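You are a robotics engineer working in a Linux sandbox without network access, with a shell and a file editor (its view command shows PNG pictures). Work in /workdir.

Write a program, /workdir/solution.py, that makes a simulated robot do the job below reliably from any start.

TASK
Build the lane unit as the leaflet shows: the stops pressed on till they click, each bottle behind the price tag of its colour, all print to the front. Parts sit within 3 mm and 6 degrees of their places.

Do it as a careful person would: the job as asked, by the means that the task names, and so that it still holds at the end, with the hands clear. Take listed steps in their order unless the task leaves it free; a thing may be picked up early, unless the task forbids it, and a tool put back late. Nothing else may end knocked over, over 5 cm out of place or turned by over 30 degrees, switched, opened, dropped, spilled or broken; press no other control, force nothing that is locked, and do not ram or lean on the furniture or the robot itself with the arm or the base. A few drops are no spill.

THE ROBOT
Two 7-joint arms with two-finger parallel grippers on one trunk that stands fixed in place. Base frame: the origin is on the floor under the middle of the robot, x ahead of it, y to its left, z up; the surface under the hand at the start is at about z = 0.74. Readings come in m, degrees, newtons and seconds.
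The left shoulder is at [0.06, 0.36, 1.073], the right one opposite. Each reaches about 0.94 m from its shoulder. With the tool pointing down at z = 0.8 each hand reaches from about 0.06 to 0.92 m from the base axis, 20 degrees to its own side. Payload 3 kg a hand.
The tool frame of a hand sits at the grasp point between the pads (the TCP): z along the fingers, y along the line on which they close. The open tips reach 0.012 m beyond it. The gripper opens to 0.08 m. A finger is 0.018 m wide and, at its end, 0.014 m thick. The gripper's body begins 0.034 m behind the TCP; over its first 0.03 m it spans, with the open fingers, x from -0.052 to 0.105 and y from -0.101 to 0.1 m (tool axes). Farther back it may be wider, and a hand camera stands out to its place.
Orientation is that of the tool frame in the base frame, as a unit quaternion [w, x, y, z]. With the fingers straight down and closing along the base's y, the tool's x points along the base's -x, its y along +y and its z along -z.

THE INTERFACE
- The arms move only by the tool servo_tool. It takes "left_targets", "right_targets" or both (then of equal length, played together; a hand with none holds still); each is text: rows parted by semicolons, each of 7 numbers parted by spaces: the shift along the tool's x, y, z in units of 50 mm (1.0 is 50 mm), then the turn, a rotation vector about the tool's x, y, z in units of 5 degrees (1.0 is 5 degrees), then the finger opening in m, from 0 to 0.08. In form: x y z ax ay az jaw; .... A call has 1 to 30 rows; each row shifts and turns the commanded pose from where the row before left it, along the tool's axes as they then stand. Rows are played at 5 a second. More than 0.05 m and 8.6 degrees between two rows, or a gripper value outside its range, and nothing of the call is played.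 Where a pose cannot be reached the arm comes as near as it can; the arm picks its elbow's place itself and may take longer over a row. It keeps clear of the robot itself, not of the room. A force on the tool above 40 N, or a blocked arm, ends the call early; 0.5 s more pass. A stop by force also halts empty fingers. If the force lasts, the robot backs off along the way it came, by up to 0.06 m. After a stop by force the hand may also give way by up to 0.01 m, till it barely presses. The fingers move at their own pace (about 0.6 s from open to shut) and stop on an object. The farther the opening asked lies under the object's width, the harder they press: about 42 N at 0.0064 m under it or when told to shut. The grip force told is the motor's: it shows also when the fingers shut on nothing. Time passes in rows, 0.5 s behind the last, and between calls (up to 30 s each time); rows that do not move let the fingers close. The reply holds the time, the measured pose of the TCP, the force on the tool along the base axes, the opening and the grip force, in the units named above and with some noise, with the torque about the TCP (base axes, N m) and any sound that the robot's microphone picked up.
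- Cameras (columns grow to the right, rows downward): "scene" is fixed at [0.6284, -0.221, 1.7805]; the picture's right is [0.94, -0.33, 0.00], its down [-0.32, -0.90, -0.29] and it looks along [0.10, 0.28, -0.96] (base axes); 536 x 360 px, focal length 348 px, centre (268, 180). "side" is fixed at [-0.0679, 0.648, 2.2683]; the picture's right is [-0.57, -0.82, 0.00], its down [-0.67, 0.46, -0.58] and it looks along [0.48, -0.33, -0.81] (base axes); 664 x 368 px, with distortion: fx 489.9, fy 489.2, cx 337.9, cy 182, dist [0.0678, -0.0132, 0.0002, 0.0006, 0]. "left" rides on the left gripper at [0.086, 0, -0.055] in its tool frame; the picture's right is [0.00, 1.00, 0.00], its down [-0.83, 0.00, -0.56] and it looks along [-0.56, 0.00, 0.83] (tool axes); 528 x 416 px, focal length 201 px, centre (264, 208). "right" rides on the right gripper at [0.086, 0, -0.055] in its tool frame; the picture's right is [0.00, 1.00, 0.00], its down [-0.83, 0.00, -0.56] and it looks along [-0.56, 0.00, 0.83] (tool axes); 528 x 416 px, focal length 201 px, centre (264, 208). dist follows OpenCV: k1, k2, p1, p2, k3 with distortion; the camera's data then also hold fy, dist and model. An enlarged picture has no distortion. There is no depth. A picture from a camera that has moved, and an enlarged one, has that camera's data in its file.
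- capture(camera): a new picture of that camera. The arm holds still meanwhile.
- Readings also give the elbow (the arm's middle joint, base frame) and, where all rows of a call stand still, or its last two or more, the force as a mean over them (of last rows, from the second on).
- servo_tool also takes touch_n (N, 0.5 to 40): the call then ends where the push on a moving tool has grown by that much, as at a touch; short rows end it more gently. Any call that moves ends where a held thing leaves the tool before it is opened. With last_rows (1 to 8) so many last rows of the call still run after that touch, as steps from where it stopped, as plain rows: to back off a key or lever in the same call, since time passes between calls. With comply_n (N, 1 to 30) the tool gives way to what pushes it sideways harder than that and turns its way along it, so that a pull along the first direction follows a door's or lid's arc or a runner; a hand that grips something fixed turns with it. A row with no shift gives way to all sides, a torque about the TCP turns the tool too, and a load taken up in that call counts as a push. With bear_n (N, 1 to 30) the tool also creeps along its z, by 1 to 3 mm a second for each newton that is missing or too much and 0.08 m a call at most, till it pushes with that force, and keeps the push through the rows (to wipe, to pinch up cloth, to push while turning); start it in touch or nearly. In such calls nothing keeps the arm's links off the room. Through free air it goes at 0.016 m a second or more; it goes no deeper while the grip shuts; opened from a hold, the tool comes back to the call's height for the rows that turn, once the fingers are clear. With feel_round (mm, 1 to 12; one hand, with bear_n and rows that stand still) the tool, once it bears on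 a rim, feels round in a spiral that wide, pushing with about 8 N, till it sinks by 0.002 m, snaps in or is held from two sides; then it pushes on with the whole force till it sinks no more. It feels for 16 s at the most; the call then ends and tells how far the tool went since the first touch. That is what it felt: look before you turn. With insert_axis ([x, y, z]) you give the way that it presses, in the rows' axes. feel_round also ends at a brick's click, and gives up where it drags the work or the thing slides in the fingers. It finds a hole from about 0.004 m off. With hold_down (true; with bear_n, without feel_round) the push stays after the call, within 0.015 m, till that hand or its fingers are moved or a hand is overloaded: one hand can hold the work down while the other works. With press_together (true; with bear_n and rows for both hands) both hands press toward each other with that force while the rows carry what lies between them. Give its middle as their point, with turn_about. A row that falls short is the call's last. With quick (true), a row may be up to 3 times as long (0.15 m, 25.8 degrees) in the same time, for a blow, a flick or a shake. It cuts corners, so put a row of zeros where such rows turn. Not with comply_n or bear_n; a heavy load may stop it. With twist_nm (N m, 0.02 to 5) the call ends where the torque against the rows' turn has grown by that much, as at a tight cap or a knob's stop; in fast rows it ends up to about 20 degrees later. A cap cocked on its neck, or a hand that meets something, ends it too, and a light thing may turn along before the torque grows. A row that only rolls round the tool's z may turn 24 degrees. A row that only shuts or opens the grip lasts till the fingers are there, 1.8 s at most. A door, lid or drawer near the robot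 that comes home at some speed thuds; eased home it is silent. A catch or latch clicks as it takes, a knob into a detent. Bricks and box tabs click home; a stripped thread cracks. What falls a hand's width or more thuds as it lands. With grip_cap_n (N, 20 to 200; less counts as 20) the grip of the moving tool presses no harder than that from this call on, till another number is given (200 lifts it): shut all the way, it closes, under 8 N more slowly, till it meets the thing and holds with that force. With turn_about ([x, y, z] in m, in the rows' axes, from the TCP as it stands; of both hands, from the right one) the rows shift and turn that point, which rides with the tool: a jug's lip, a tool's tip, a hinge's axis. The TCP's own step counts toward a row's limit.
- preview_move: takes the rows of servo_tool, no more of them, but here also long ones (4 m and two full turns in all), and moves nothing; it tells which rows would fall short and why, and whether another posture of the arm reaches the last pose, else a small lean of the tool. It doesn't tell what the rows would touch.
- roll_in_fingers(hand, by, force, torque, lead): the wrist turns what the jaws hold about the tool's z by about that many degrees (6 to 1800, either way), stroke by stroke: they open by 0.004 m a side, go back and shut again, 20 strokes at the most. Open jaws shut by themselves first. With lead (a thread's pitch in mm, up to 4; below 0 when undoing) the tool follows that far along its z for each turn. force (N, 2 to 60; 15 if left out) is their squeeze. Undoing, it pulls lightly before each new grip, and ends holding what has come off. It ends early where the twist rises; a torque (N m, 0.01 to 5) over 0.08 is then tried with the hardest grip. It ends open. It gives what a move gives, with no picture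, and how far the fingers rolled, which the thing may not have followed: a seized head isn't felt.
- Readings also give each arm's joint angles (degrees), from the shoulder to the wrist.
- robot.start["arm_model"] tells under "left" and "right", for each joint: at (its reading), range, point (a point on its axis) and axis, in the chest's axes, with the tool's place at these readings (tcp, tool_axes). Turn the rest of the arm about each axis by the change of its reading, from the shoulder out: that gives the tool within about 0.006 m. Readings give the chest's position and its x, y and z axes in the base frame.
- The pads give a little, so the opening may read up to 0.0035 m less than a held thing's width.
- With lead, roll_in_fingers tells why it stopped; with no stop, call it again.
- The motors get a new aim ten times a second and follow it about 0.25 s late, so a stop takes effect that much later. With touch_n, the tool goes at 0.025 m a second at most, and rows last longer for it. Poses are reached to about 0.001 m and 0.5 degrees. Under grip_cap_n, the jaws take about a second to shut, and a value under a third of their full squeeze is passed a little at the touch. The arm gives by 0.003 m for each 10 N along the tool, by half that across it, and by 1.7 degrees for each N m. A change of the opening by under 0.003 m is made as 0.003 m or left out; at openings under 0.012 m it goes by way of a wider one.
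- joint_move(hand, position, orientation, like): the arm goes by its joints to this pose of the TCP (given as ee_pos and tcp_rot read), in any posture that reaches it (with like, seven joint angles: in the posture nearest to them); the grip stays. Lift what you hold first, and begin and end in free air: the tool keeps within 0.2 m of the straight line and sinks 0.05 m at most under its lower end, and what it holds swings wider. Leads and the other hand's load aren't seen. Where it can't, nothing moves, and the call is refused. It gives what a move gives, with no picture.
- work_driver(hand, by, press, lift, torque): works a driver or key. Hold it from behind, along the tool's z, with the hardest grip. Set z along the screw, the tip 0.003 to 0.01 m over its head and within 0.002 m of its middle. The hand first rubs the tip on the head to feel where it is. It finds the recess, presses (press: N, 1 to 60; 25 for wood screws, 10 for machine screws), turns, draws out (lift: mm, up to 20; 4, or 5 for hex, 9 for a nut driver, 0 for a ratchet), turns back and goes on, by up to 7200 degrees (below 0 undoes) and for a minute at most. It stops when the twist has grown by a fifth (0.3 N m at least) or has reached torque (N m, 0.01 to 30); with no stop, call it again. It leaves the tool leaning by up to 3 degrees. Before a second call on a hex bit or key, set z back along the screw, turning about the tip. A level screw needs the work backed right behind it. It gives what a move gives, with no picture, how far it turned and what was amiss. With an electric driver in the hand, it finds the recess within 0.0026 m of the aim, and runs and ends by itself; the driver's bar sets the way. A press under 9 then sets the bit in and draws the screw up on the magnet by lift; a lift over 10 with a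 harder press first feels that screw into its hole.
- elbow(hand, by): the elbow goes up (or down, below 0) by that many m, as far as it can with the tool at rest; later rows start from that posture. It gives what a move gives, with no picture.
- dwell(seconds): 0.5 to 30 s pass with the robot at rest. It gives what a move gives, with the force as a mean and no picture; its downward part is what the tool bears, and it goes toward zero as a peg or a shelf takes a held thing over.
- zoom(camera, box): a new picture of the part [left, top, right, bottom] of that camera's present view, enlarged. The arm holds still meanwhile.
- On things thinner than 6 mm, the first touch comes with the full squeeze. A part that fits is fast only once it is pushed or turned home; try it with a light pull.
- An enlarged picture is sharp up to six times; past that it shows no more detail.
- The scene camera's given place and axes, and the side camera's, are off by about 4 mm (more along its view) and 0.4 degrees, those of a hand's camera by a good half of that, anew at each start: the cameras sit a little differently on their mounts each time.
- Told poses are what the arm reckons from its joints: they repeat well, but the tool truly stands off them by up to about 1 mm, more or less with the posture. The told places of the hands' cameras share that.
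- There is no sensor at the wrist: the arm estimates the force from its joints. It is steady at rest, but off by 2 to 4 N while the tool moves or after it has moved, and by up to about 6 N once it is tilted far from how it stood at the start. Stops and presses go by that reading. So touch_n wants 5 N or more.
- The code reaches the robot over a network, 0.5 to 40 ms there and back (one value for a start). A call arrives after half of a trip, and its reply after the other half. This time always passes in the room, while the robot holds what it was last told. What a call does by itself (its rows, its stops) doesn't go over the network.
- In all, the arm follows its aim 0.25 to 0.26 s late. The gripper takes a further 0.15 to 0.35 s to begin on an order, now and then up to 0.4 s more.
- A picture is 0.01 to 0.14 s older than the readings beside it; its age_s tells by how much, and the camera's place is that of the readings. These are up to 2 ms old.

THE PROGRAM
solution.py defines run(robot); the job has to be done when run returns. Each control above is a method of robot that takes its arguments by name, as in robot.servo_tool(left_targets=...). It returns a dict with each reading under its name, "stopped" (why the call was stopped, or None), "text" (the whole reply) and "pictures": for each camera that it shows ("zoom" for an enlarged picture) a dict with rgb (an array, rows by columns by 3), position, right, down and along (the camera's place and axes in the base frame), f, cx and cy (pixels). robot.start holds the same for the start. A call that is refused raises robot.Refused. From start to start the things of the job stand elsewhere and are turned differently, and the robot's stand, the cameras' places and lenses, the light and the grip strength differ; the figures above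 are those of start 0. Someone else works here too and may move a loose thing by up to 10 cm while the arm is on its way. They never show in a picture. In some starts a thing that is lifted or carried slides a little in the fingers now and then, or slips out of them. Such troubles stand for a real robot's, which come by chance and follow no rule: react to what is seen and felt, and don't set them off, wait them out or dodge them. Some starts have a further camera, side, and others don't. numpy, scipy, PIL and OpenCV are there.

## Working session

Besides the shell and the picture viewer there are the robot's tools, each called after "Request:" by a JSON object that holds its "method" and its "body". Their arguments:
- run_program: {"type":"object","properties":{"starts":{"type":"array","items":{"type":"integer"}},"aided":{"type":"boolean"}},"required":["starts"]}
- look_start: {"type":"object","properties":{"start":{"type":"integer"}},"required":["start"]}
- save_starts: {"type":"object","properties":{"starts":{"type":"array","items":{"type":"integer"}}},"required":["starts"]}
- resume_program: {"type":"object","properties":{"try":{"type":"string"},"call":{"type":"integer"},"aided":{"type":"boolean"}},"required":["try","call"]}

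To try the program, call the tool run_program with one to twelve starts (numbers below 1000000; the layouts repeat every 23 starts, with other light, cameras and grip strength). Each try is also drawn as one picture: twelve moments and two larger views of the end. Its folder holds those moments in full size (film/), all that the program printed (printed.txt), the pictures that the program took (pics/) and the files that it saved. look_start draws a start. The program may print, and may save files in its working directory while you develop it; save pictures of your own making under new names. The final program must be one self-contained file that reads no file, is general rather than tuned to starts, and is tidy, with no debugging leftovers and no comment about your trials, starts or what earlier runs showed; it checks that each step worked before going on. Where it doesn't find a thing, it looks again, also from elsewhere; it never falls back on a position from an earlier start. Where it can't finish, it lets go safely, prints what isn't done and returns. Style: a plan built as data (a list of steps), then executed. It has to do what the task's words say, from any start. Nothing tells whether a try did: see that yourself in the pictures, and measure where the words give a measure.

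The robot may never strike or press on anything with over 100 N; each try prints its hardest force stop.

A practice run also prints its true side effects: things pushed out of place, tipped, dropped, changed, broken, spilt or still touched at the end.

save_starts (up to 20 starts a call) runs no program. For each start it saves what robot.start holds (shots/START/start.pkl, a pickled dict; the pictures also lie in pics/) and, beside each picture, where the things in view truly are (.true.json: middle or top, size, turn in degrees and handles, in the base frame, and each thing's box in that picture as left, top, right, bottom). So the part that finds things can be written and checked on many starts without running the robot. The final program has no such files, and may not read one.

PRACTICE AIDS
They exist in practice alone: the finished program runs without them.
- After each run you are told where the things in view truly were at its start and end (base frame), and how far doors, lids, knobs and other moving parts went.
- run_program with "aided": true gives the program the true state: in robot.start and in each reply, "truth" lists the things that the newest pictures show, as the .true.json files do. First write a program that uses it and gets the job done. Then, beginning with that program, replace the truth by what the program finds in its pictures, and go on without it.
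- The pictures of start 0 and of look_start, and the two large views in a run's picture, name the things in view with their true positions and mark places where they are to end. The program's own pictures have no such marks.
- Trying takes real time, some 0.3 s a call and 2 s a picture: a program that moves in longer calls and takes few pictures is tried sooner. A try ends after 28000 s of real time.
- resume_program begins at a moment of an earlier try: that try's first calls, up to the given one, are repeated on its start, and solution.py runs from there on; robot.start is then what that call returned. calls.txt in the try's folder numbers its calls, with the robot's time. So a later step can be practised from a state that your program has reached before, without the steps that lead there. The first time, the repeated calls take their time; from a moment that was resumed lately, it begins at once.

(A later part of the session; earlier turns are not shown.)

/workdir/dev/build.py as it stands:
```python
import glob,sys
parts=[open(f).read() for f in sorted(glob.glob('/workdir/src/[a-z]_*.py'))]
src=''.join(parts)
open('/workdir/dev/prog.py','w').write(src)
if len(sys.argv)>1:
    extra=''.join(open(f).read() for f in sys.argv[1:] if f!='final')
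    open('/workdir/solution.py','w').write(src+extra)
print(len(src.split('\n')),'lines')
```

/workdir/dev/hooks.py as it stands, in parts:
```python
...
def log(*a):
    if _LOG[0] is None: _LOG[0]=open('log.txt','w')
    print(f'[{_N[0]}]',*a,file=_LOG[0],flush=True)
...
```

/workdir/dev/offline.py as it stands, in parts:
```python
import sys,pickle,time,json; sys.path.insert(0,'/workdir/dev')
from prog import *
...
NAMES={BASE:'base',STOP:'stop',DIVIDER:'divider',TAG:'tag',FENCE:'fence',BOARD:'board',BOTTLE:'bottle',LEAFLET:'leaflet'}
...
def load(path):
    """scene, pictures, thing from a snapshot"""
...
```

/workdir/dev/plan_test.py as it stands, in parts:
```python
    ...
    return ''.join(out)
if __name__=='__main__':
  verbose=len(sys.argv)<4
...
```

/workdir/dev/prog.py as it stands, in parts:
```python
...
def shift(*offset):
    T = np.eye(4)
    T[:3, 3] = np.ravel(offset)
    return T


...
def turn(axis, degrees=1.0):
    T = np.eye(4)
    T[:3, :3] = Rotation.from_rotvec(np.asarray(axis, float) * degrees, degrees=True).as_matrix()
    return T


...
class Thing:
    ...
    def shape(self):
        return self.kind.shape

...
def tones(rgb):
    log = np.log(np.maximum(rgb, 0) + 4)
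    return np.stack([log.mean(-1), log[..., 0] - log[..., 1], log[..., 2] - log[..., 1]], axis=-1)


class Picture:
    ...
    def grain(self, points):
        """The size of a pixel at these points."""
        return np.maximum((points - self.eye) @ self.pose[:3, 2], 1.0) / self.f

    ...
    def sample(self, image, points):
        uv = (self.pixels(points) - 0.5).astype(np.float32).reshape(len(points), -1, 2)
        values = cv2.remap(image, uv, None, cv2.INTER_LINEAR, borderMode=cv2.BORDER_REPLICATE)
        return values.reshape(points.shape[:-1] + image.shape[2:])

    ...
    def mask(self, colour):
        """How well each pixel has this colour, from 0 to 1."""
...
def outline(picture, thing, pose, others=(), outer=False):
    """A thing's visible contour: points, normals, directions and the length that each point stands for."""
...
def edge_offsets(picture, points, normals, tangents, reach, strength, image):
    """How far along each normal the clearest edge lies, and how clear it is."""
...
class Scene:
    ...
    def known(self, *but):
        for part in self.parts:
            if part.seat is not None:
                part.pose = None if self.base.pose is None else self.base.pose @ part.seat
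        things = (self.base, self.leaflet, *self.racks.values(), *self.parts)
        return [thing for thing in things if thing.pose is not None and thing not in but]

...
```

```bash
cd /workdir; W=200 dev/lg 023_start12 483 545 | grep -v register | cut -c1-200; python3 - <<'E'
import pickle
d=pickle.load(open('/workdir/shots/0/start.pkl','rb'))
m=d['arm_model']['left']
for k,v in m.items(): print(k,v)
E
```

```text
[484]     r t=727.0 9  (744.7 -84.7 830.8) F (0.0 1.0 0.7) op 4.0 j (26 45 -4) 
[486]     l t=731.1 17  (641.5 134.8 967.4) F (0.7 -1.3 0.8) op 61.7 j (-56 51 75) 
[487]     r t=732.6 5 {'touch_n': 8} (744.9 -84.7 805.7) F (0.1 0.5 -0.3) op 4.0 j (27 48 -6) 
[487]   felt False part on base (13.5 -84.2 40.0)(-0.2 0.3 0.2) from (13.3 -83.6 64.8)(-0.2 0.1 0.1)
[490] in_hand divider/white sup 0.70 e 0.89 len 4.1 slid (0.8 0.0 -0.8)(0.0 0.5 -0.1) on base (13.8 -84.0 41.8)(-0.0 -0.2 0.2) 
[491]     r t=735.3 1  (744.1 -84.0 805.6) F (0.7 0.1 0.2) op 4.0 j (28 48 -6) 
[492]     r t=736.2 2 {'touch_n': 8} (744.2 -85.4 798.3) F (0.5 -0.2 1.2) op 4.0 j (27 49 -6) 
[492]   felt False part on base (13.1 -84.8 34.0)(-0.2 -0.3 0.2) from (13.0 -83.7 41.2)(-0.1 -0.2 -0.4)
[493]     r t=737.0 1  (744.9 -84.7 797.1) F (0.2 0.0 0.8) op 4.0 j (27 49 -5) 
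[494]     r t=737.7 1  (744.8 -84.4 797.2) F (0.2 0.0 0.8) op 4.0 j (27 49 -5) 
[495]     r t=738.7 1  (744.5 -83.5 798.7) F (0.0 -0.3 0.8) op 4.0 j (27 49 -6) 
[496]     r t=739.4 1  (744.7 -85.8 796.7) F (0.4 1.9 1.8) op 4.0 j (27 49 -5) 
[497]     r t=740.2 1  (744.1 -84.1 798.0) F (0.3 1.6 0.9) op 4.0 j (27 49 -5) 
[498]     r t=741.1 1  (744.2 -84.1 797.7) F (0.1 1.0 1.0) op 4.0 j (27 49 -5) 
[499]     r t=741.8 1  (744.2 -84.9 797.4) F (-0.1 0.6 1.1) op 4.0 j (27 49 -5) 
[500]     r t=742.5 1  (744.2 -84.7 797.3) F (-0.1 0.8 1.2) op 4.0 j (27 49 -5) 
[501]     r t=743.6 5 {'touch_n': 6} (744.5 -84.8 793.0) F (0.1 1.4 0.9) op 4.0 j (27 50 -5) stopped in row 3 (right hand): TOUCH
[501]   felt True part on base (13.3 -84.4 28.5)(-0.0 0.1 -0.2) from (13.0 -84.3 32.8)(-0.0 0.1 -0.2)
[502]     r t=747.0 5 {'bear_n': 8, 'feel_round': 3} (742.9 -85.1 778.1) F (0.9 1.1 0.8) op 4.0 j (27 51 -5) the right tool went since the first touch: [-0.001, -0.0009, -0.0134] | stopped in row 5 (r
[503]     r t=747.7 1  (743.4 -84.1 779.3) F (-1.8 -0.9 1.1) op 4.0 j (26 51 -5) 
[504]     r t=748.9 2 {'touch_n': 6} (743.6 -84.5 777.5) F (-0.9 -0.5 2.1) op 4.0 j (26 52 -4) stopped in row 2 (right hand): TOUCH
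[504]   felt True part on base (12.3 -83.9 12.9)(0.1 0.2 0.0) from (12.1 -83.6 14.7)(0.1 0.2 -0.1)
[507] in_hand divider/white sup 0.84 e 0.87 len 3.9 slid (5.0 0.1 16.0)(0.1 17.7 -0.1) on base (27.4 -84.0 10.3)(0.2 -17.7 0.1) 
[508]     r t=753.1 9 {'touch_n': 18} (744.1 -84.0 822.0) F (-0.7 -0.8 -0.2) op 4.0 j (26 46 -4) 
[508]   felt False part on base (28.0 -83.9 54.4)(0.1 -17.6 0.1) from (27.4 -84.0 10.3)(0.2 -17.7 0.1)
[511] in_hand divider/white sup 0.74 e 0.70 len 5.1 slid (0.0 -0.0 -1.3)(-0.1 0.1 -0.0) on base (27.4 -83.5 56.0)(0.1 -17.8 0.0) 
[512]     r t=756.2 2  (744.4 -83.6 842.4) F (-0.2 0.1 -0.5) op 4.0 j (26 44 -4) 
[512] ROUTE divider/white right 16 (-38 0 40) w4 - -> lean3 r661 q-158 final 0s
[514]     r t=758.0 6  (740.4 -84.4 843.9) F (0.3 -0.7 0.8) op 4.0 j (20 50 2) 
[515]     r t=759.5 5 {'touch_n': 8} (741.1 -84.9 820.2) F (0.7 0.5 1.7) op 4.0 j (20 53 2) 
[515]   felt False part on base (13.8 -84.4 40.7)(0.2 -0.0 0.1) from (13.2 -84.3 64.5)(-0.4 -0.1 0.1)
[518] in_hand divider/white sup 0.54 e 0.56 len 6.4 slid (0.2 0.0 -0.7)(-0.1 0.1 0.1) on base (13.9 -84.1 41.5)(0.3 -0.2 0.0) 
[519]     r t=762.3 1  (740.1 -84.1 820.1) F (0.8 -0.6 1.5) op 4.0 j (20 53 2) 
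[520]     r t=763.2 2 {'touch_n': 8} (740.2 -84.7 811.6) F (1.3 0.2 1.5) op 4.0 j (20 54 3) 
[520]   felt False part on base (13.2 -83.9 32.7)(0.1 -0.0 0.2) from (12.9 -84.1 41.1)(-0.2 0.2 -0.6)
[521]     r t=764.6 5 {'touch_n': 6} (741.0 -85.5 800.4) F (-0.3 0.2 0.2) op 4.0 j (21 55 1) stopped in row 4 (right hand): TOUCH
[521]   felt True part on base (14.0 -84.6 21.5)(0.1 -0.0 0.4) from (13.2 -83.9 32.7)(0.1 -0.0 0.2)
[522]     r t=769.5 5 {'bear_n': 8, 'feel_round': 3} (738.5 -85.3 785.5) F (0.9 0.7 1.7) op 4.0 j (22 52 -0) the right tool went since the first touch: [-0.0019, -0.0003, -0.0143] | stopped in row 5 (
[523]     r t=770.6 2  (740.5 -84.8 799.3) F (-0.2 1.2 1.3) op 4.0 j (21 55 1) 
[524]     r t=771.8 3 {'touch_n': 6} (740.8 -84.6 796.5) F (-0.4 0.8 0.3) op 4.0 j (21 55 2) stopped in row 3 (right hand): TOUCH
[524]   felt True part on base (14.0 -84.1 17.8)(-0.1 -0.3 0.1) from (13.4 -84.2 20.3)(0.0 0.1 0.1)
[527] in_hand divider/white sup 0.77 e 0.77 len 4.2 slid (0.4 0.0 -0.5)(0.1 0.6 -0.0) on base (15.0 -83.8 18.8)(0.1 -0.8 0.2) 
[528]     r t=775.2 5 {'touch_n': 18} (740.8 -84.1 818.4) F (-0.5 0.3 0.9) op 4.0 j (21 53 2) 
[528]   felt False part on base (14.9 -83.7 40.6)(-0.0 -0.8 0.2) from (15.0 -83.8 18.8)(0.1 -0.8 0.2)
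[531] in_hand divider/white sup 0.56 e 0.58 len 6.2 slid (-0.1 -0.0 -1.4)(-0.1 -0.2 0.0) on base (14.5 -83.8 41.7)(0.0 -0.6 0.1) 
[532]     r t=777.9 1  (739.6 -84.4 819.1) F (-0.7 -0.4 1.4) op 4.0 j (20 53 2) 
[533]     r t=778.9 2 {'touch_n': 8} (740.5 -84.2 810.4) F (-0.7 0.1 1.0) op 4.0 j (20 54 2) 
[533]   felt False part on base (13.9 -84.0 33.4)(0.2 -0.2 -0.5) from (12.8 -84.1 41.9)(-0.2 0.2 0.1)
[534]     r t=779.6 1  (740.3 -84.5 810.1) F (-0.5 0.0 1.0) op 4.0 j (20 54 2) 
[535]     r t=781.0 5 {'touch_n': 6} (739.6 -84.7 797.1) F (-0.2 1.8 0.8) op 4.0 j (20 55 2) stopped in row 4 (right hand): TOUCH
[535]   felt True part on base (12.9 -84.1 20.0)(0.3 -0.1 0.1) from (13.5 -84.2 32.9)(-0.2 0.2 0.1)
[536]     r t=786.5 5 {'bear_n': 8, 'feel_round': 3} (738.3 -85.6 785.2) F (0.0 -1.1 1.9) op 4.0 j (20 53 3) the right tool went since the first touch: [-0.0026, -0.0013, -0.0106] | stopped in row 5 (
[537]     r t=787.3 1  (739.9 -84.0 794.8) F (0.8 0.7 1.5) op 4.0 j (20 56 3) 
[538]     r t=788.3 2 {'touch_n': 6} (739.9 -84.0 792.8) F (0.7 1.0 2.4) op 4.0 j (20 56 3) stopped in row 2 (right hand): TOUCH
[538]   felt True part on base (13.4 -83.9 16.0)(0.0 -0.4 -0.3) from (13.3 -83.9 17.8)(-0.1 -0.2 -0.3)
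[541] in_hand divider/white sup 0.75 e 0.81 len 4.5 slid (-0.1 0.0 -2.5)(-0.1 0.0 -0.0) on base (13.9 -83.8 18.7)(0.2 -0.2 0.2) 
[542]     r t=791.7 5 {'touch_n': 18} (739.9 -84.1 814.1) F (0.3 0.1 0.9) op 4.0 j (19 54 3) 
[542]   felt False part on base (13.5 -83.6 39.7)(0.2 -0.1 0.2) from (13.9 -83.8 18.7)(0.2 -0.2 0.2)
[545] in_hand divider/white sup 0.59 e 0.60 len 6.1 slid (-0.1 -0.0 -1.5)(-0.3 -0.1 0.1) on base (13.3 -83.2 41.0)(-0.0 -0.0 0.2) 
at [5.77, 8.5, 4.3, 118.14, -0.73, 53.31, 10.46]
range [[-164.0, 164.0], [-99.0, 99.0], [-164.0, 164.0], [6.0, 174.0], [-164.0, 164.0], [-33.0, 179.0], [-209.0, 119.0]]
point [[0.06, 0.36, 0.0], [0.06, 0.36, 0.0], [0.1065, 0.3553, 0.3125], [0.1868, 0.341, 0.3004], [0.5385, 0.277, 0.1376], [0.5385, 0.277, 0.1376], [0.6251, 0.2609, 0.0307]]
axis [[0.0, 0.0, -1.0], [0.1005, 0.9949, 0.0], [-0.147, 0.0149, -0.989], [0.1741, 0.9847, -0.0111], [-0.7893, 0.1462, 0.5964], [0.1816, 0.9834, -0.0008], [-0.0013, 0.0011, 1.0]]
slides [False, False, False, False, False, False, False]
tcp [0.6253, 0.2608, -0.0693]
tool_axes [[-1.0, 0.0001, -0.0013], [0.0001, 1.0, -0.0011], [0.0013, -0.0011, -1.0]]
```

```bash
cd /workdir; cp -r src /tmp/src_v5; python3 dev/build.py >/dev/null; cat > /tmp/t22.py <<'E'
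import sys,re,glob; sys.path.insert(0,'/workdir/dev')
from offline import *
from multiprocessing import Pool
def cases():
    for d in sorted(glob.glob('/workdir/runs/023*')+glob.glob('/workdir/runs/018*')):
        seen=set()
        for l in open(d+'/log.txt'):
            m=re.match(r'\[(\d+)\] find (\w+)/([\w ]+) sup \S+ e \S+ len \S+ \(([^)]*)\)\(([^)]*)\).*TRUTH d\(([^)]*)\)',l)
            if m and m[1] not in seen:
                seen.add(m[1]); p,r,dd=(np.array(m[k].split(),float) for k in (4,5,6))
                yield d+f'/s{int(m[1]):03d}_find.pkl',m[2],m[3],shift(p)@turn(r),np.linalg.norm(dd)
def ev(c):
    f,k,col,T,d=c
    try: S,pics,t=load(f)
    except Exception as e: return None
    if NAMES[t.kind]!=k or t.colour!=col: return None
    t.pose=T; t.sunk=0; others=S.known(t); out=np.zeros(6)
    for p in pics:
        P,n,tan,sp=outline(p,t,T,others,outer=True)
        if len(P):
            step=np.maximum(1.2*p.grain(P),1.0)[:,None]*n; m=p.mask(t.colour); i,o=p.sample(m,P-step),p.sample(m,P+step)
            out[:3]+=[(i-o)@sp,sp.sum(),np.minimum(i,o)@sp]
        P,n,tan,sp=outline(p,t,T,others)
        if len(P):
            image=np.dstack([p.rgb,p.mask(t.colour)])
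            for j,rel in enumerate((0,1)):
                def strength(inner,outer):
                    fall=inner-outer
                    expected=((tones(inner[...,:3])-tones(outer[...,:3]))@t.kind.contrast>0)|(fall[...,3]>0.1)
                    return np.linalg.norm(fall[...,:3],axis=-1)/(8 if not rel else np.minimum(8,1.5+0.025*(inner+outer)[...,:3].mean(-1))),np.where(expected,1.0,0.2)
                off,clear=edge_offsets(p,P,n,tan,1.5,strength,image); clear=np.clip(clear-0.2,0,1)
                out[3+j]+=np.sum(sp*clear*np.exp(-(off/(0.4+0.6*p.grain(P)))**2))
            out[5]+=sp.sum()
    return f,k+('/'+col if k in('bottle',) else ''),d,out,t.shape.extent
if __name__=='__main__':
    R=[r for r in Pool(2).map(ev,list(cases()),4) if r]; pickle.dump(R,open('/tmp/r22.pkl','wb')); print(len(R))
E
OMP_NUM_THREADS=1 python3 /tmp/t22.py; cat > /tmp/t23.py <<'E'
import pickle,numpy as np
R=pickle.load(open('/tmp/r22.pkl','rb'))
V={'old':lambda o:(o[0]+o[3])/(o[1]+o[5]),'inf':lambda o:(o[0]+o[3])/(o[1]-o[2]+o[5]),'rel':lambda o:(o[0]+o[4])/(o[1]+o[5]),'both':lambda o:(o[0]+o[4])/(o[1]-o[2]+o[5])}
for k in sorted({r[1] for r in R}):
    for good in (1,0):
        r=[x for x in R if x[1]==k and (x[2]<4)==good and (good or x[2]>15)]
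        if r: print(k,'TRUE' if good else 'FALSE',len(r),' | '.join(n+' '+' '.join(f'{v:.2f}' for v in np.percentile([f(x[3]) for x in r],(0,10,50,90,100))) for n,f in V.items()))
E
python3 /tmp/t23.py
```

```text
450
board TRUE 84 old 0.73 0.76 0.79 0.82 0.83 | inf 0.73 0.76 0.79 0.82 0.83 | rel 0.73 0.75 0.78 0.81 0.83 | both 0.73 0.75 0.78 0.81 0.83
bottle/green TRUE 20 old 0.45 0.58 0.63 0.67 0.67 | inf 0.47 0.60 0.64 0.67 0.67 | rel 0.46 0.58 0.64 0.69 0.69 | both 0.47 0.61 0.65 0.69 0.69
bottle/orange TRUE 7 old 0.44 0.52 0.62 0.71 0.75 | inf 0.44 0.52 0.62 0.71 0.75 | rel 0.50 0.55 0.66 0.74 0.76 | both 0.50 0.56 0.68 0.75 0.76
bottle/orange FALSE 1 old 0.43 0.43 0.43 0.43 0.43 | inf 0.47 0.47 0.47 0.47 0.47 | rel 0.46 0.46 0.46 0.46 0.46 | both 0.51 0.51 0.51 0.51 0.51
bottle/yellow TRUE 8 old 0.41 0.66 0.79 0.80 0.80 | inf 0.42 0.67 0.79 0.80 0.80 | rel 0.42 0.71 0.84 0.85 0.85 | both 0.43 0.71 0.84 0.85 0.85
divider TRUE 36 old 0.67 0.72 0.84 0.91 0.96 | inf 0.80 0.84 0.91 0.96 0.99 | rel 0.67 0.73 0.81 0.91 0.94 | both 0.79 0.83 0.88 0.94 0.96
divider FALSE 7 old 0.41 0.44 0.51 0.66 0.74 | inf 0.46 0.55 0.68 0.78 0.89 | rel 0.42 0.44 0.51 0.62 0.68 | both 0.48 0.56 0.67 0.75 0.82
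fence TRUE 28 old 0.71 0.75 0.85 0.91 0.94 | inf 0.72 0.77 0.89 0.93 0.94 | rel 0.73 0.74 0.85 0.90 0.92 | both 0.74 0.79 0.89 0.92 0.93
stop TRUE 177 old 0.36 0.42 0.51 0.68 0.85 | inf 0.47 0.58 0.69 0.76 0.86 | rel 0.39 0.46 0.54 0.70 0.87 | both 0.50 0.64 0.73 0.80 0.88
stop FALSE 45 old 0.29 0.31 0.46 0.58 0.64 | inf 0.31 0.34 0.49 0.66 0.72 | rel 0.29 0.35 0.48 0.59 0.64 | both 0.33 0.37 0.51 0.66 0.82
tag TRUE 21 old 0.51 0.55 0.75 0.84 0.85 | inf 0.53 0.57 0.76 0.84 0.86 | rel 0.52 0.57 0.76 0.85 0.87 | both 0.54 0.59 0.77 0.86 0.87
```

```bash
cd /workdir; python3 - <<'E'
import pickle
R=pickle.load(open('/tmp/r22.pkl','rb'))
for x in R:
    o=x[3]
    if x[2]>15 and x[1]!='stop' or x[1]=='stop' and x[2]>15 and (o[0]+o[3])/(o[1]-o[2]+o[5])>0.55: print(x[0][14:],x[1],round(x[2]),round((o[0]+o[3])/(o[1]-o[2]+o[5]),2),round(o[5]/x[4],1))
E
cd runs/023_start12; python3 -c "
import cv2,numpy as np
a=cv2.imread('o381_find.jpg');b=cv2.imread('o378_find.jpg');print(a.shape,b.shape)
w=max(a.shape[1],b.shape[1]);p=lambda i:np.pad(i,((0,0),(0,w-i.shape[1]),(0,0)));m=np.vstack([p(a),p(b)]);cv2.imwrite('/tmp/m.png',cv2.resize(m,None,fx=0.6,fy=0.6,interpolation=cv2.INTER_AREA))"
```

```text
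018_start10/s080_find.pkl stop 37 0.59 11.2
018_start13/s498_find.pkl bottle/orange 19 0.47 22.7
018_start16/s203_find.pkl divider 43 0.89 3.6
018_start9/s158_find.pkl stop 59 0.6 4.4
018_start9/s181_find.pkl stop 242 0.61 10.1
018_start9/s184_find.pkl stop 209 0.63 5.7
023_start12/s338_find.pkl divider 96 0.46 14.7
023_start12/s363_find.pkl divider 538 0.7 5.2
023_start12/s378_find.pkl divider 431 0.61 5.2
023_start12/s381_find.pkl divider 439 0.68 5.2
023_start12/s634_find.pkl divider 358 0.71 4.6
023_start12/s637_find.pkl divider 360 0.67 5.2
023_start26/s234_find.pkl stop 666 0.58 6.2
023_start26/s394_find.pkl stop 477 0.69 3.1
023_start26/s467_find.pkl stop 667 0.63 6.6
023_start26/s599_find.pkl stop 666 0.7 5.3
023_start26/s785_find.pkl stop 665 0.61 6.4
023_start26/s808_find.pkl stop 17 0.63 5.6
023_start26/s1014_find.pkl stop 660 0.72 3.0
023_start26/s1098_find.pkl stop 660 0.56 7.5
023_start26/s1200_find.pkl stop 735 0.68 5.5
023_start26/s1324_find.pkl stop 667 0.66 5.5
023_start26/s1333_find.pkl stop 667 0.66 5.5
(624, 792, 3) (624, 3168, 3)
```

View /tmp/m.png

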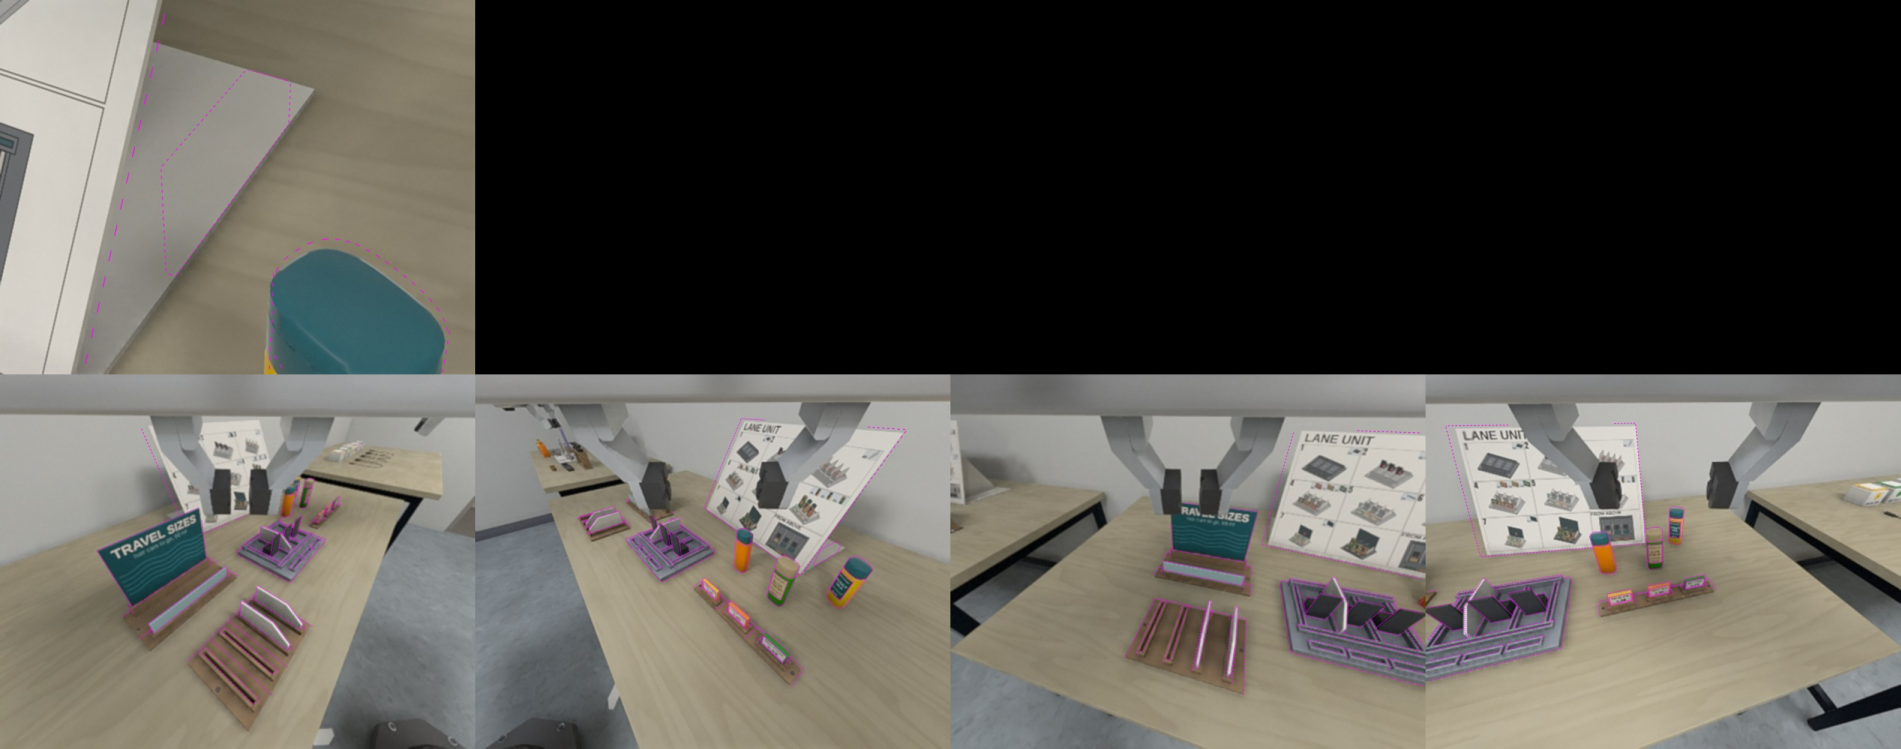

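```bash
cd /workdir; cat dev/plan_test.py; cat /tmp/ed.py; W=220 dev/lg 023_start12 777 803 | cut -c1-220
```

```text
import sys; sys.path.insert(0,'/workdir/dev')
from offline import *
import glob
class R: pass
def scene_of(i):
    th={}
    for f in glob.glob(f'/workdir/shots/{i}/pics/*.true.json'):
        for t in json.load(open(f))['things']: th[(t['name'],tuple(t['centre']))]=t
    r=R(); r.start=pickle.load(open(f'/workdir/shots/{i}/start.pkl','rb'))
    S=Scene(); S.top=np.array([[540,-550],[1200,-550],[1200,650],[540,650]],np.float32)
    free=[S.base]+S.parts
    for t in th.values():
        k=[k for k,n in NAMES.items() if n in t['name'] or (n=='base' and 'unit base' in t['name'])]
        if not k: continue
        p=next(p for p in free if p.kind is k[0]); free.remove(p)
        p.sunk=p.kind.rack; p.faced=True
        p.pose=on_table(p.shape,shift(np.array(t['centre'])*1000)@turn(Z,t['yaw']+90)@(turn(Y,-90) if t['tilt'] else np.eye(4))@shift(-p.shape.middle),6*bool(p.sunk))
    by=next((p.pose[1,3]-280 for p in S.parts if p.kind in(BOARD,FENCE) and p.pose is not None),None)
    if S.base.pose is None: S.base.pose=shift(765,by,740)
    by=S.base.pose[1,3]
    for k,xy in ((BOARD,[(868,280)]),(FENCE,[(802,280)]),(DIVIDER,[(665,202+45*j) for j in range(4)]),(TAG,[(745,-360),(745,-285),(745,-210)])):
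        for p,(x,y) in zip([p for p in S.parts if p.kind is k],xy): p.pose,p.sunk,p.faced=shift(x,by+y,746),k.rack,True
    S.note_racks()
    arms=[Arm(r,'left'),Arm(r,'right')]; arms[0].other,arms[1].other=arms[::-1]
    return S,arms
SEQ=[(STOP,shift(8.6,y,14)) for y in LANES.values()]+[(DIVIDER,shift(13.2,y,14)) for y in list(SLOTS.values())[::-1]]+[(TAG,shift(-67,y,14)) for y in (56,-56,0)]+[(FENCE,shift(-41,0,14))]+[(BOTTLE,shift(-21,y,14)) for y in (56,-56,0)]+[(BOARD,shift(67.5,0,14))]
def desc(m):
    if m is None: return 'NONE'
    g=m.grasp.pose; q=lambda S:'-' if S is None else f"lean{np.degrees(np.arccos(min(1,-S.tool(g)[2,2]))):.0f} r{m.arm.posture(S.tool(g))[1]:.0f} q{m.arm.posture(S.tool(g))[2]:.0f}"+(f' askew{S.askew}' if S.askew else '')
    return f"{m.arm.name[0]} {m.price:.0f} {f_(g[:3,3],0)} w{m.grasp.width} {q(m.start)} -> {q(m.end)} "+('final' if m.final else f'PASS {f_(m.passed.pose[:3,3],0)} w{m.passed.width}' if m.passed else 'via')
DROP=[None]
def play(P,t,seat,verbose):
    out=[]
    for leg in range(7):
        t0=time.time(); m=P.route(t,Stand(P.scene.base.pose@seat,(20,12) if t.kind is BOARD else (8,5)))
        if verbose: print(NAMES[t.kind],desc(m),f'{time.time()-t0:.1f}s')
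        out.append('NONE' if not m else f"{m.arm.name[0]}{m.price:.0f}"+('' if m.final else '~' if m.passed else '>' if m.grasp.width else f'D{f_((m.end.pose-m.start.pose)[:2,3],0)}>'))
        for a in P.arms: a.load=None
        if not m or m.final: break
        t.pose,t.sunk=m.end.pose,0
        if m.passed: o=m.arm.other; o.load,o.grip,o.width=t,inv(m.passed.pose),m.passed.width
        elif not m.grasp.width: t.pose=DROP[0](t,t.pose,P.scene.obstacles(t),np.random.default_rng(leg))
        else: t.pose=on_table(t.shape,levelled(t.pose))
    for a in P.arms: a.load=None
    return ''.join(out)
if __name__=='__main__':
  verbose=len(sys.argv)<4
  for i in map(int,sys.argv[1:]):
    S,arms=scene_of(i); P=Planner(S,arms); print('==',i,S.base.pose[1,3],end=' ' if not verbose else '\n'); T0=time.time()
    for kind,seat in SEQ:
        c=[p for p in S.parts if p.kind is kind and p.seat is None and p.pose is not None]
        if not c: print('?',end=' '); continue
        r=play(P,c[0],seat,verbose)
        if not verbose: print(NAMES[kind][:2]+':'+r,end=' ')
        c[0].seat=seat; c[0].sunk=0
    print(f'{time.time()-T0:.0f}s')
def sub(f,a,b,n=1):
    f='/workdir/src/'+f+'.py'
    s=open(f).read(); assert s.count(a)==n,(f,a,s.count(a)); open(f,'w').write(s.replace(a,b))
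def cut(f,start,end,new):
    f='/workdir/src/'+f+'.py'
    s=open(f).read(); i=s.index(start); j=s.index(end,i) if end else len(s); open(f,'w').write(s[:i]+new+s[j:])
[777] find tag/yellow sup 0.84 e 0.68 len 18.2 (687.0 -0.3 757.9)(-0.5 -119.3 -0.1) UNFACED ODD 4s TRUTH d(-0.9 -0.2 -1.4) yaw -90.0 tilt 118
[777] ROUTE tag/yellow right 90 (10 -0 14) w44 lean14 r594 q-145 -> lean68 r623 q-119 PASS (0 0 32) w7 1s
[779]     r t=1099.2 19  (670.3 -0.0 870.2) F (-1.1 0.1 0.7) op 63.7 j (35 37 -4) 
[780] check tag/yellow sup 0.87 e 0.90 len 6.1 moved (0.7 0.1 -0.6)(0.1 0.0 -0.8) TRUTH d(-0.7 -0.1 -0.5) yaw -90.0 tilt 118
[781]     r t=1100.9 5  (669.0 -0.7 803.8) F (0.1 0.7 1.5) op 63.7 j (33 44 -3) 
[782]     r t=1101.6 1  (670.3 -1.2 805.3) F (0.2 0.2 0.6) op 63.7 j (34 44 -3) 
[783]     r t=1104.2 10 {'touch_n': 7} (670.0 0.1 756.7) F (0.5 0.4 1.8) op 63.7 j (34 50 -4) 
[784]     r t=1105.8 1  (669.8 0.2 756.7) F (0.4 0.3 1.8) op 43.0 j (34 50 -4) 
[785]     r t=1107.5 6 {'touch_n': 18} (670.0 -0.1 784.2) F (-0.1 1.0 -0.2) op 43.0 j (34 47 -3) 
[785]   felt False part on base (-76.9 1.2 43.6)(1.0 -119.2 0.1) from (-77.0 1.0 19.6)(0.8 -119.2 -0.2)
[787]     r t=1111.9 16  (652.8 -107.4 879.1) F (1.1 1.8 1.5) op 43.0 j (-12 52 26) 
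[789]     l t=1119.1 30  (599.5 -55.4 991.5) F (0.0 -1.4 1.0) op 21.7 j (8 22 27) 
[790]     l t=1120.0 1  (600.4 -54.9 955.6) F (0.2 -2.2 0.7) op 21.7 j (15 25 18) 
[793] in_hand tag/yellow sup 0.50 e 0.48 len 11.7 slid (6.2 -0.0 15.9)(173.0 0.7 -46.0) on base (-105.4 -108.5 123.8)(-44.7 10.5 116.9) 
[793] ROUTE tag/yellow right 59 (-7 0 16) w44 - -> lean63 r515 q-63 PASS (0 0 32) w7 0s
[795]     l t=1128.2 30  (600.6 450.5 1029.2) F (0.2 -1.9 -0.6) op 21.7 j (-19 3 10) 
[796]     l t=1129.0 1  (600.6 450.1 1028.8) F (0.1 -1.5 0.2) op 21.7 j (-19 3 10) 
[798]     r t=1132.4 13  (626.0 39.8 934.6) F (0.8 0.8 -0.6) op 43.0 j (-2 34 34) 
[800]     l t=1135.5 12  (663.5 111.0 1003.3) F (1.3 -1.6 0.7) op 21.7 j (-10 33 26) 
[803] in_hand tag/yellow sup 0.95 e 0.90 len 7.5 slid (1.9 0.2 13.9)(-1.5 179.1 -2.0) on base (-132.1 56.4 204.2)(91.4 -101.3 18.2) 
[803] ROUTE tag/yellow NONE 1s
[803] TROUBLE no grasp suits the part
[803] ===== yellow tag 1411s
[803] ROUTE tag/yellow NONE 1s
[803] TROUBLE no grasp suits the part
[803] ===== yellow tag 1412s
[803] ROUTE tag/yellow NONE 1s
[803] TROUBLE no grasp suits the part
[803] ===== yellow tag 1413s
[803] ROUTE tag/yellow NONE 1s
[803] TROUBLE no grasp suits the part
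[803] TROUBLE GIVEN UP tag/yellow (632.4 55.5 943.4)(91.0 -101.6 18.0)
[803] Traceback (most recent call last):
[803] END 1414s
```

```bash
cd /workdir/runs/023_start12; python3 -c "
import cv2,numpy as np
a=cv2.imread('o793_hand.jpg');b=cv2.imread('o803_hand.jpg');print(a.shape,b.shape)
m=np.vstack([a,b]);cv2.imwrite('/tmp/m.png',cv2.resize(m,None,fx=0.75,fy=0.75,interpolation=cv2.INTER_AREA))"
```

```text
(624, 1584, 3) (624, 1584, 3)
```

View /tmp/m.png

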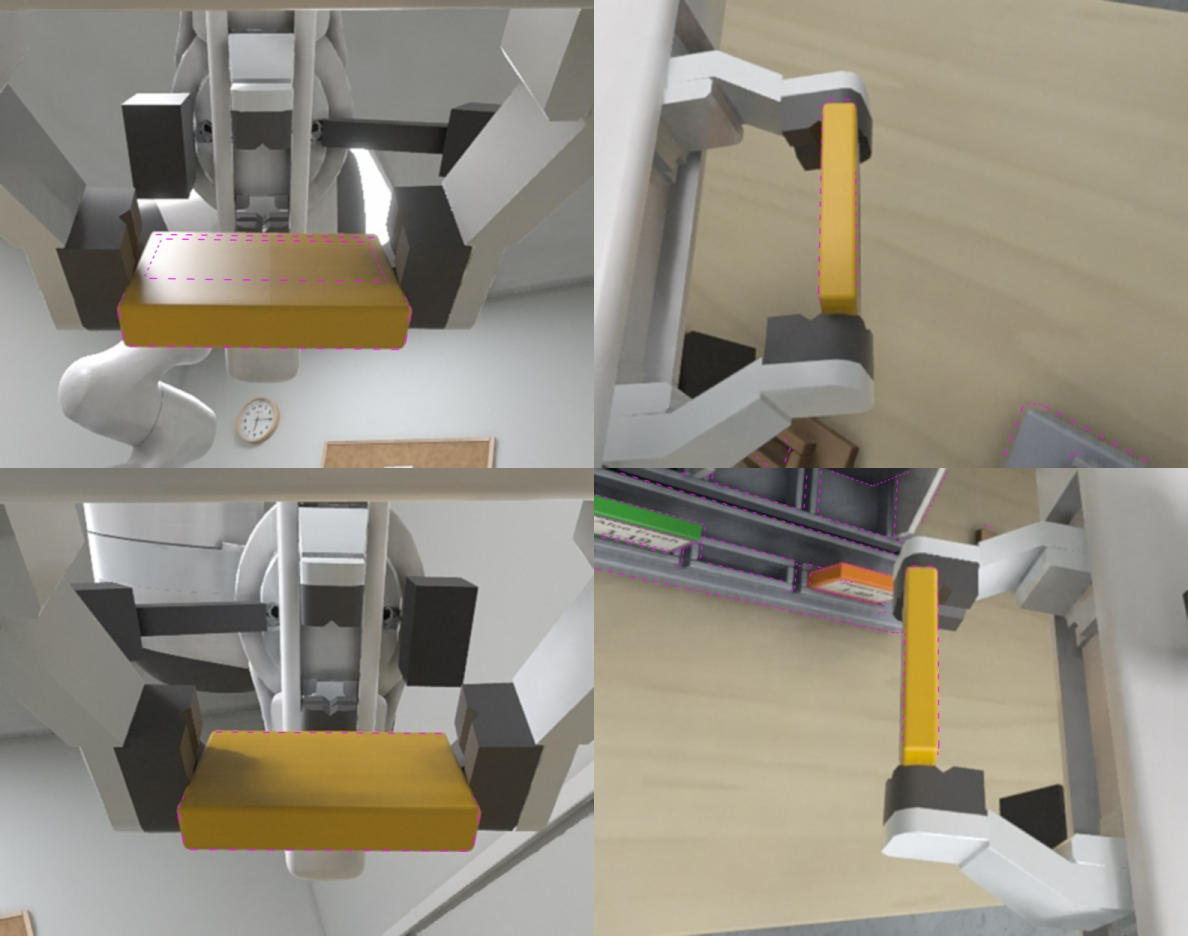

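```bash
cd /workdir; python3 - <<'E'
import pickle,glob,numpy as np,cv2
for d in sorted(glob.glob('runs/023*')+glob.glob('runs/018*')):
    f=sorted(glob.glob(d+'/state*.pkl'))[0]; s=pickle.load(open(f,'rb')); T=s['top']
    by=s['things'][0][0][1,3]
    def front(y):
        xs=np.arange(400,800); ok=[cv2.pointPolygonTest(T,(float(x),float(y)),False)>=0 for x in xs]; return xs[np.argmax(ok)] if any(ok) else None
    def side(x,sg):
        ys=sg*np.arange(1000,0,-1); ok=[cv2.pointPolygonTest(T,(float(x),float(y)),False)>=0 for y in ys]; return ys[np.argmax(ok)]
    print(d[5:],round(by),'front',[front(y) for y in (-400,-200,0,200,400,550)],'left',side(600,1),side(800,1),'right',side(600,-1),side(800,-1),'leaflet',s['things'][1][0][:2,3].round())
E
```

```text
018_start10 50 front [np.int64(541), np.int64(543), np.int64(545), np.int64(547), np.int64(549), np.int64(550)] left 632 700 right -591 -598 leaflet [962. -52.]
018_start11 49 front [np.int64(550), np.int64(550), np.int64(550), np.int64(550), np.int64(550), np.int64(550)] left 625 700 right -593 -600 leaflet [981. -38.]
018_start13 51 front [np.int64(541), np.int64(543), np.int64(545), np.int64(547), np.int64(549), np.int64(550)] left 632 700 right -591 -598 leaflet [916. 157.]
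018_start15 -1 front [np.int64(541), np.int64(543), np.int64(545), np.int64(547), np.int64(549), np.int64(550)] left 632 650 right -633 -650 leaflet [966.  77.]
018_start16 51 front [np.int64(540), np.int64(540), np.int64(540), np.int64(540), np.int64(540), np.int64(540)] left 635 700 right -590 -590 leaflet [935.  -4.]
018_start17 99 front [np.int64(540), np.int64(540), np.int64(540), np.int64(540), np.int64(544), np.int64(549)] left 628 750 right -544 -550 leaflet [992. 168.]
018_start18 100 front [np.int64(540), np.int64(540), np.int64(541), np.int64(544), np.int64(547), np.int64(550)] left 626 750 right -541 -548 leaflet [975.  13.]
018_start19 100 front [np.int64(540), np.int64(540), np.int64(540), np.int64(540), np.int64(540), np.int64(540)] left 634 750 right -544 -550 leaflet [992. 199.]
018_start20 99 front [np.int64(540), np.int64(540), np.int64(541), np.int64(544), np.int64(548), np.int64(550)] left 622 740 right -541 -548 leaflet [950.   6.]
018_start7 49 front [np.int64(541), np.int64(543), np.int64(545), np.int64(547), np.int64(549), np.int64(550)] left 636 694 right -593 -600 leaflet [991. -54.]
018_start8 1 front [np.int64(540), np.int64(540), np.int64(540), np.int64(540), np.int64(540), np.int64(540)] left 632 650 right -630 -640 leaflet [933. -52.]
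018_start9 -51 front [np.int64(550), np.int64(550), np.int64(550), np.int64(550), np.int64(550), np.int64(550)] left 592 600 right -622 -700 leaflet [968.  -5.]
023_start12 1 front [np.int64(540), np.int64(540), np.int64(540), np.int64(540), np.int64(540), np.int64(548)] left 630 650 right -622 -640 leaflet [971. -78.]
023_start21 51 front [np.int64(550), np.int64(550), np.int64(550), np.int64(550), np.int64(550), np.int64(550)] left 635 700 right -593 -600 leaflet [991.  60.]
023_start22 50 front [np.int64(540), np.int64(540), np.int64(540), np.int64(543), np.int64(547), np.int64(550)] left 632 700 right -591 -597 leaflet [904. -49.]
023_start26 100 front [np.int64(540), np.int64(540), np.int64(540), np.int64(542), np.int64(547), np.int64(550)] left 635 745 right -540 -540 leaflet [943. 105.]
023_start27 1 front [np.int64(540), np.int64(540), np.int64(540), np.int64(540), np.int64(540), np.int64(540)] left 633 650 right -632 -650 leaflet [1018.   94.]
023_start29 -51 front [np.int64(540), np.int64(540), np.int64(540), np.int64(542), np.int64(546), np.int64(550)] left 590 590 right -630 -700 leaflet [965.  25.]
```

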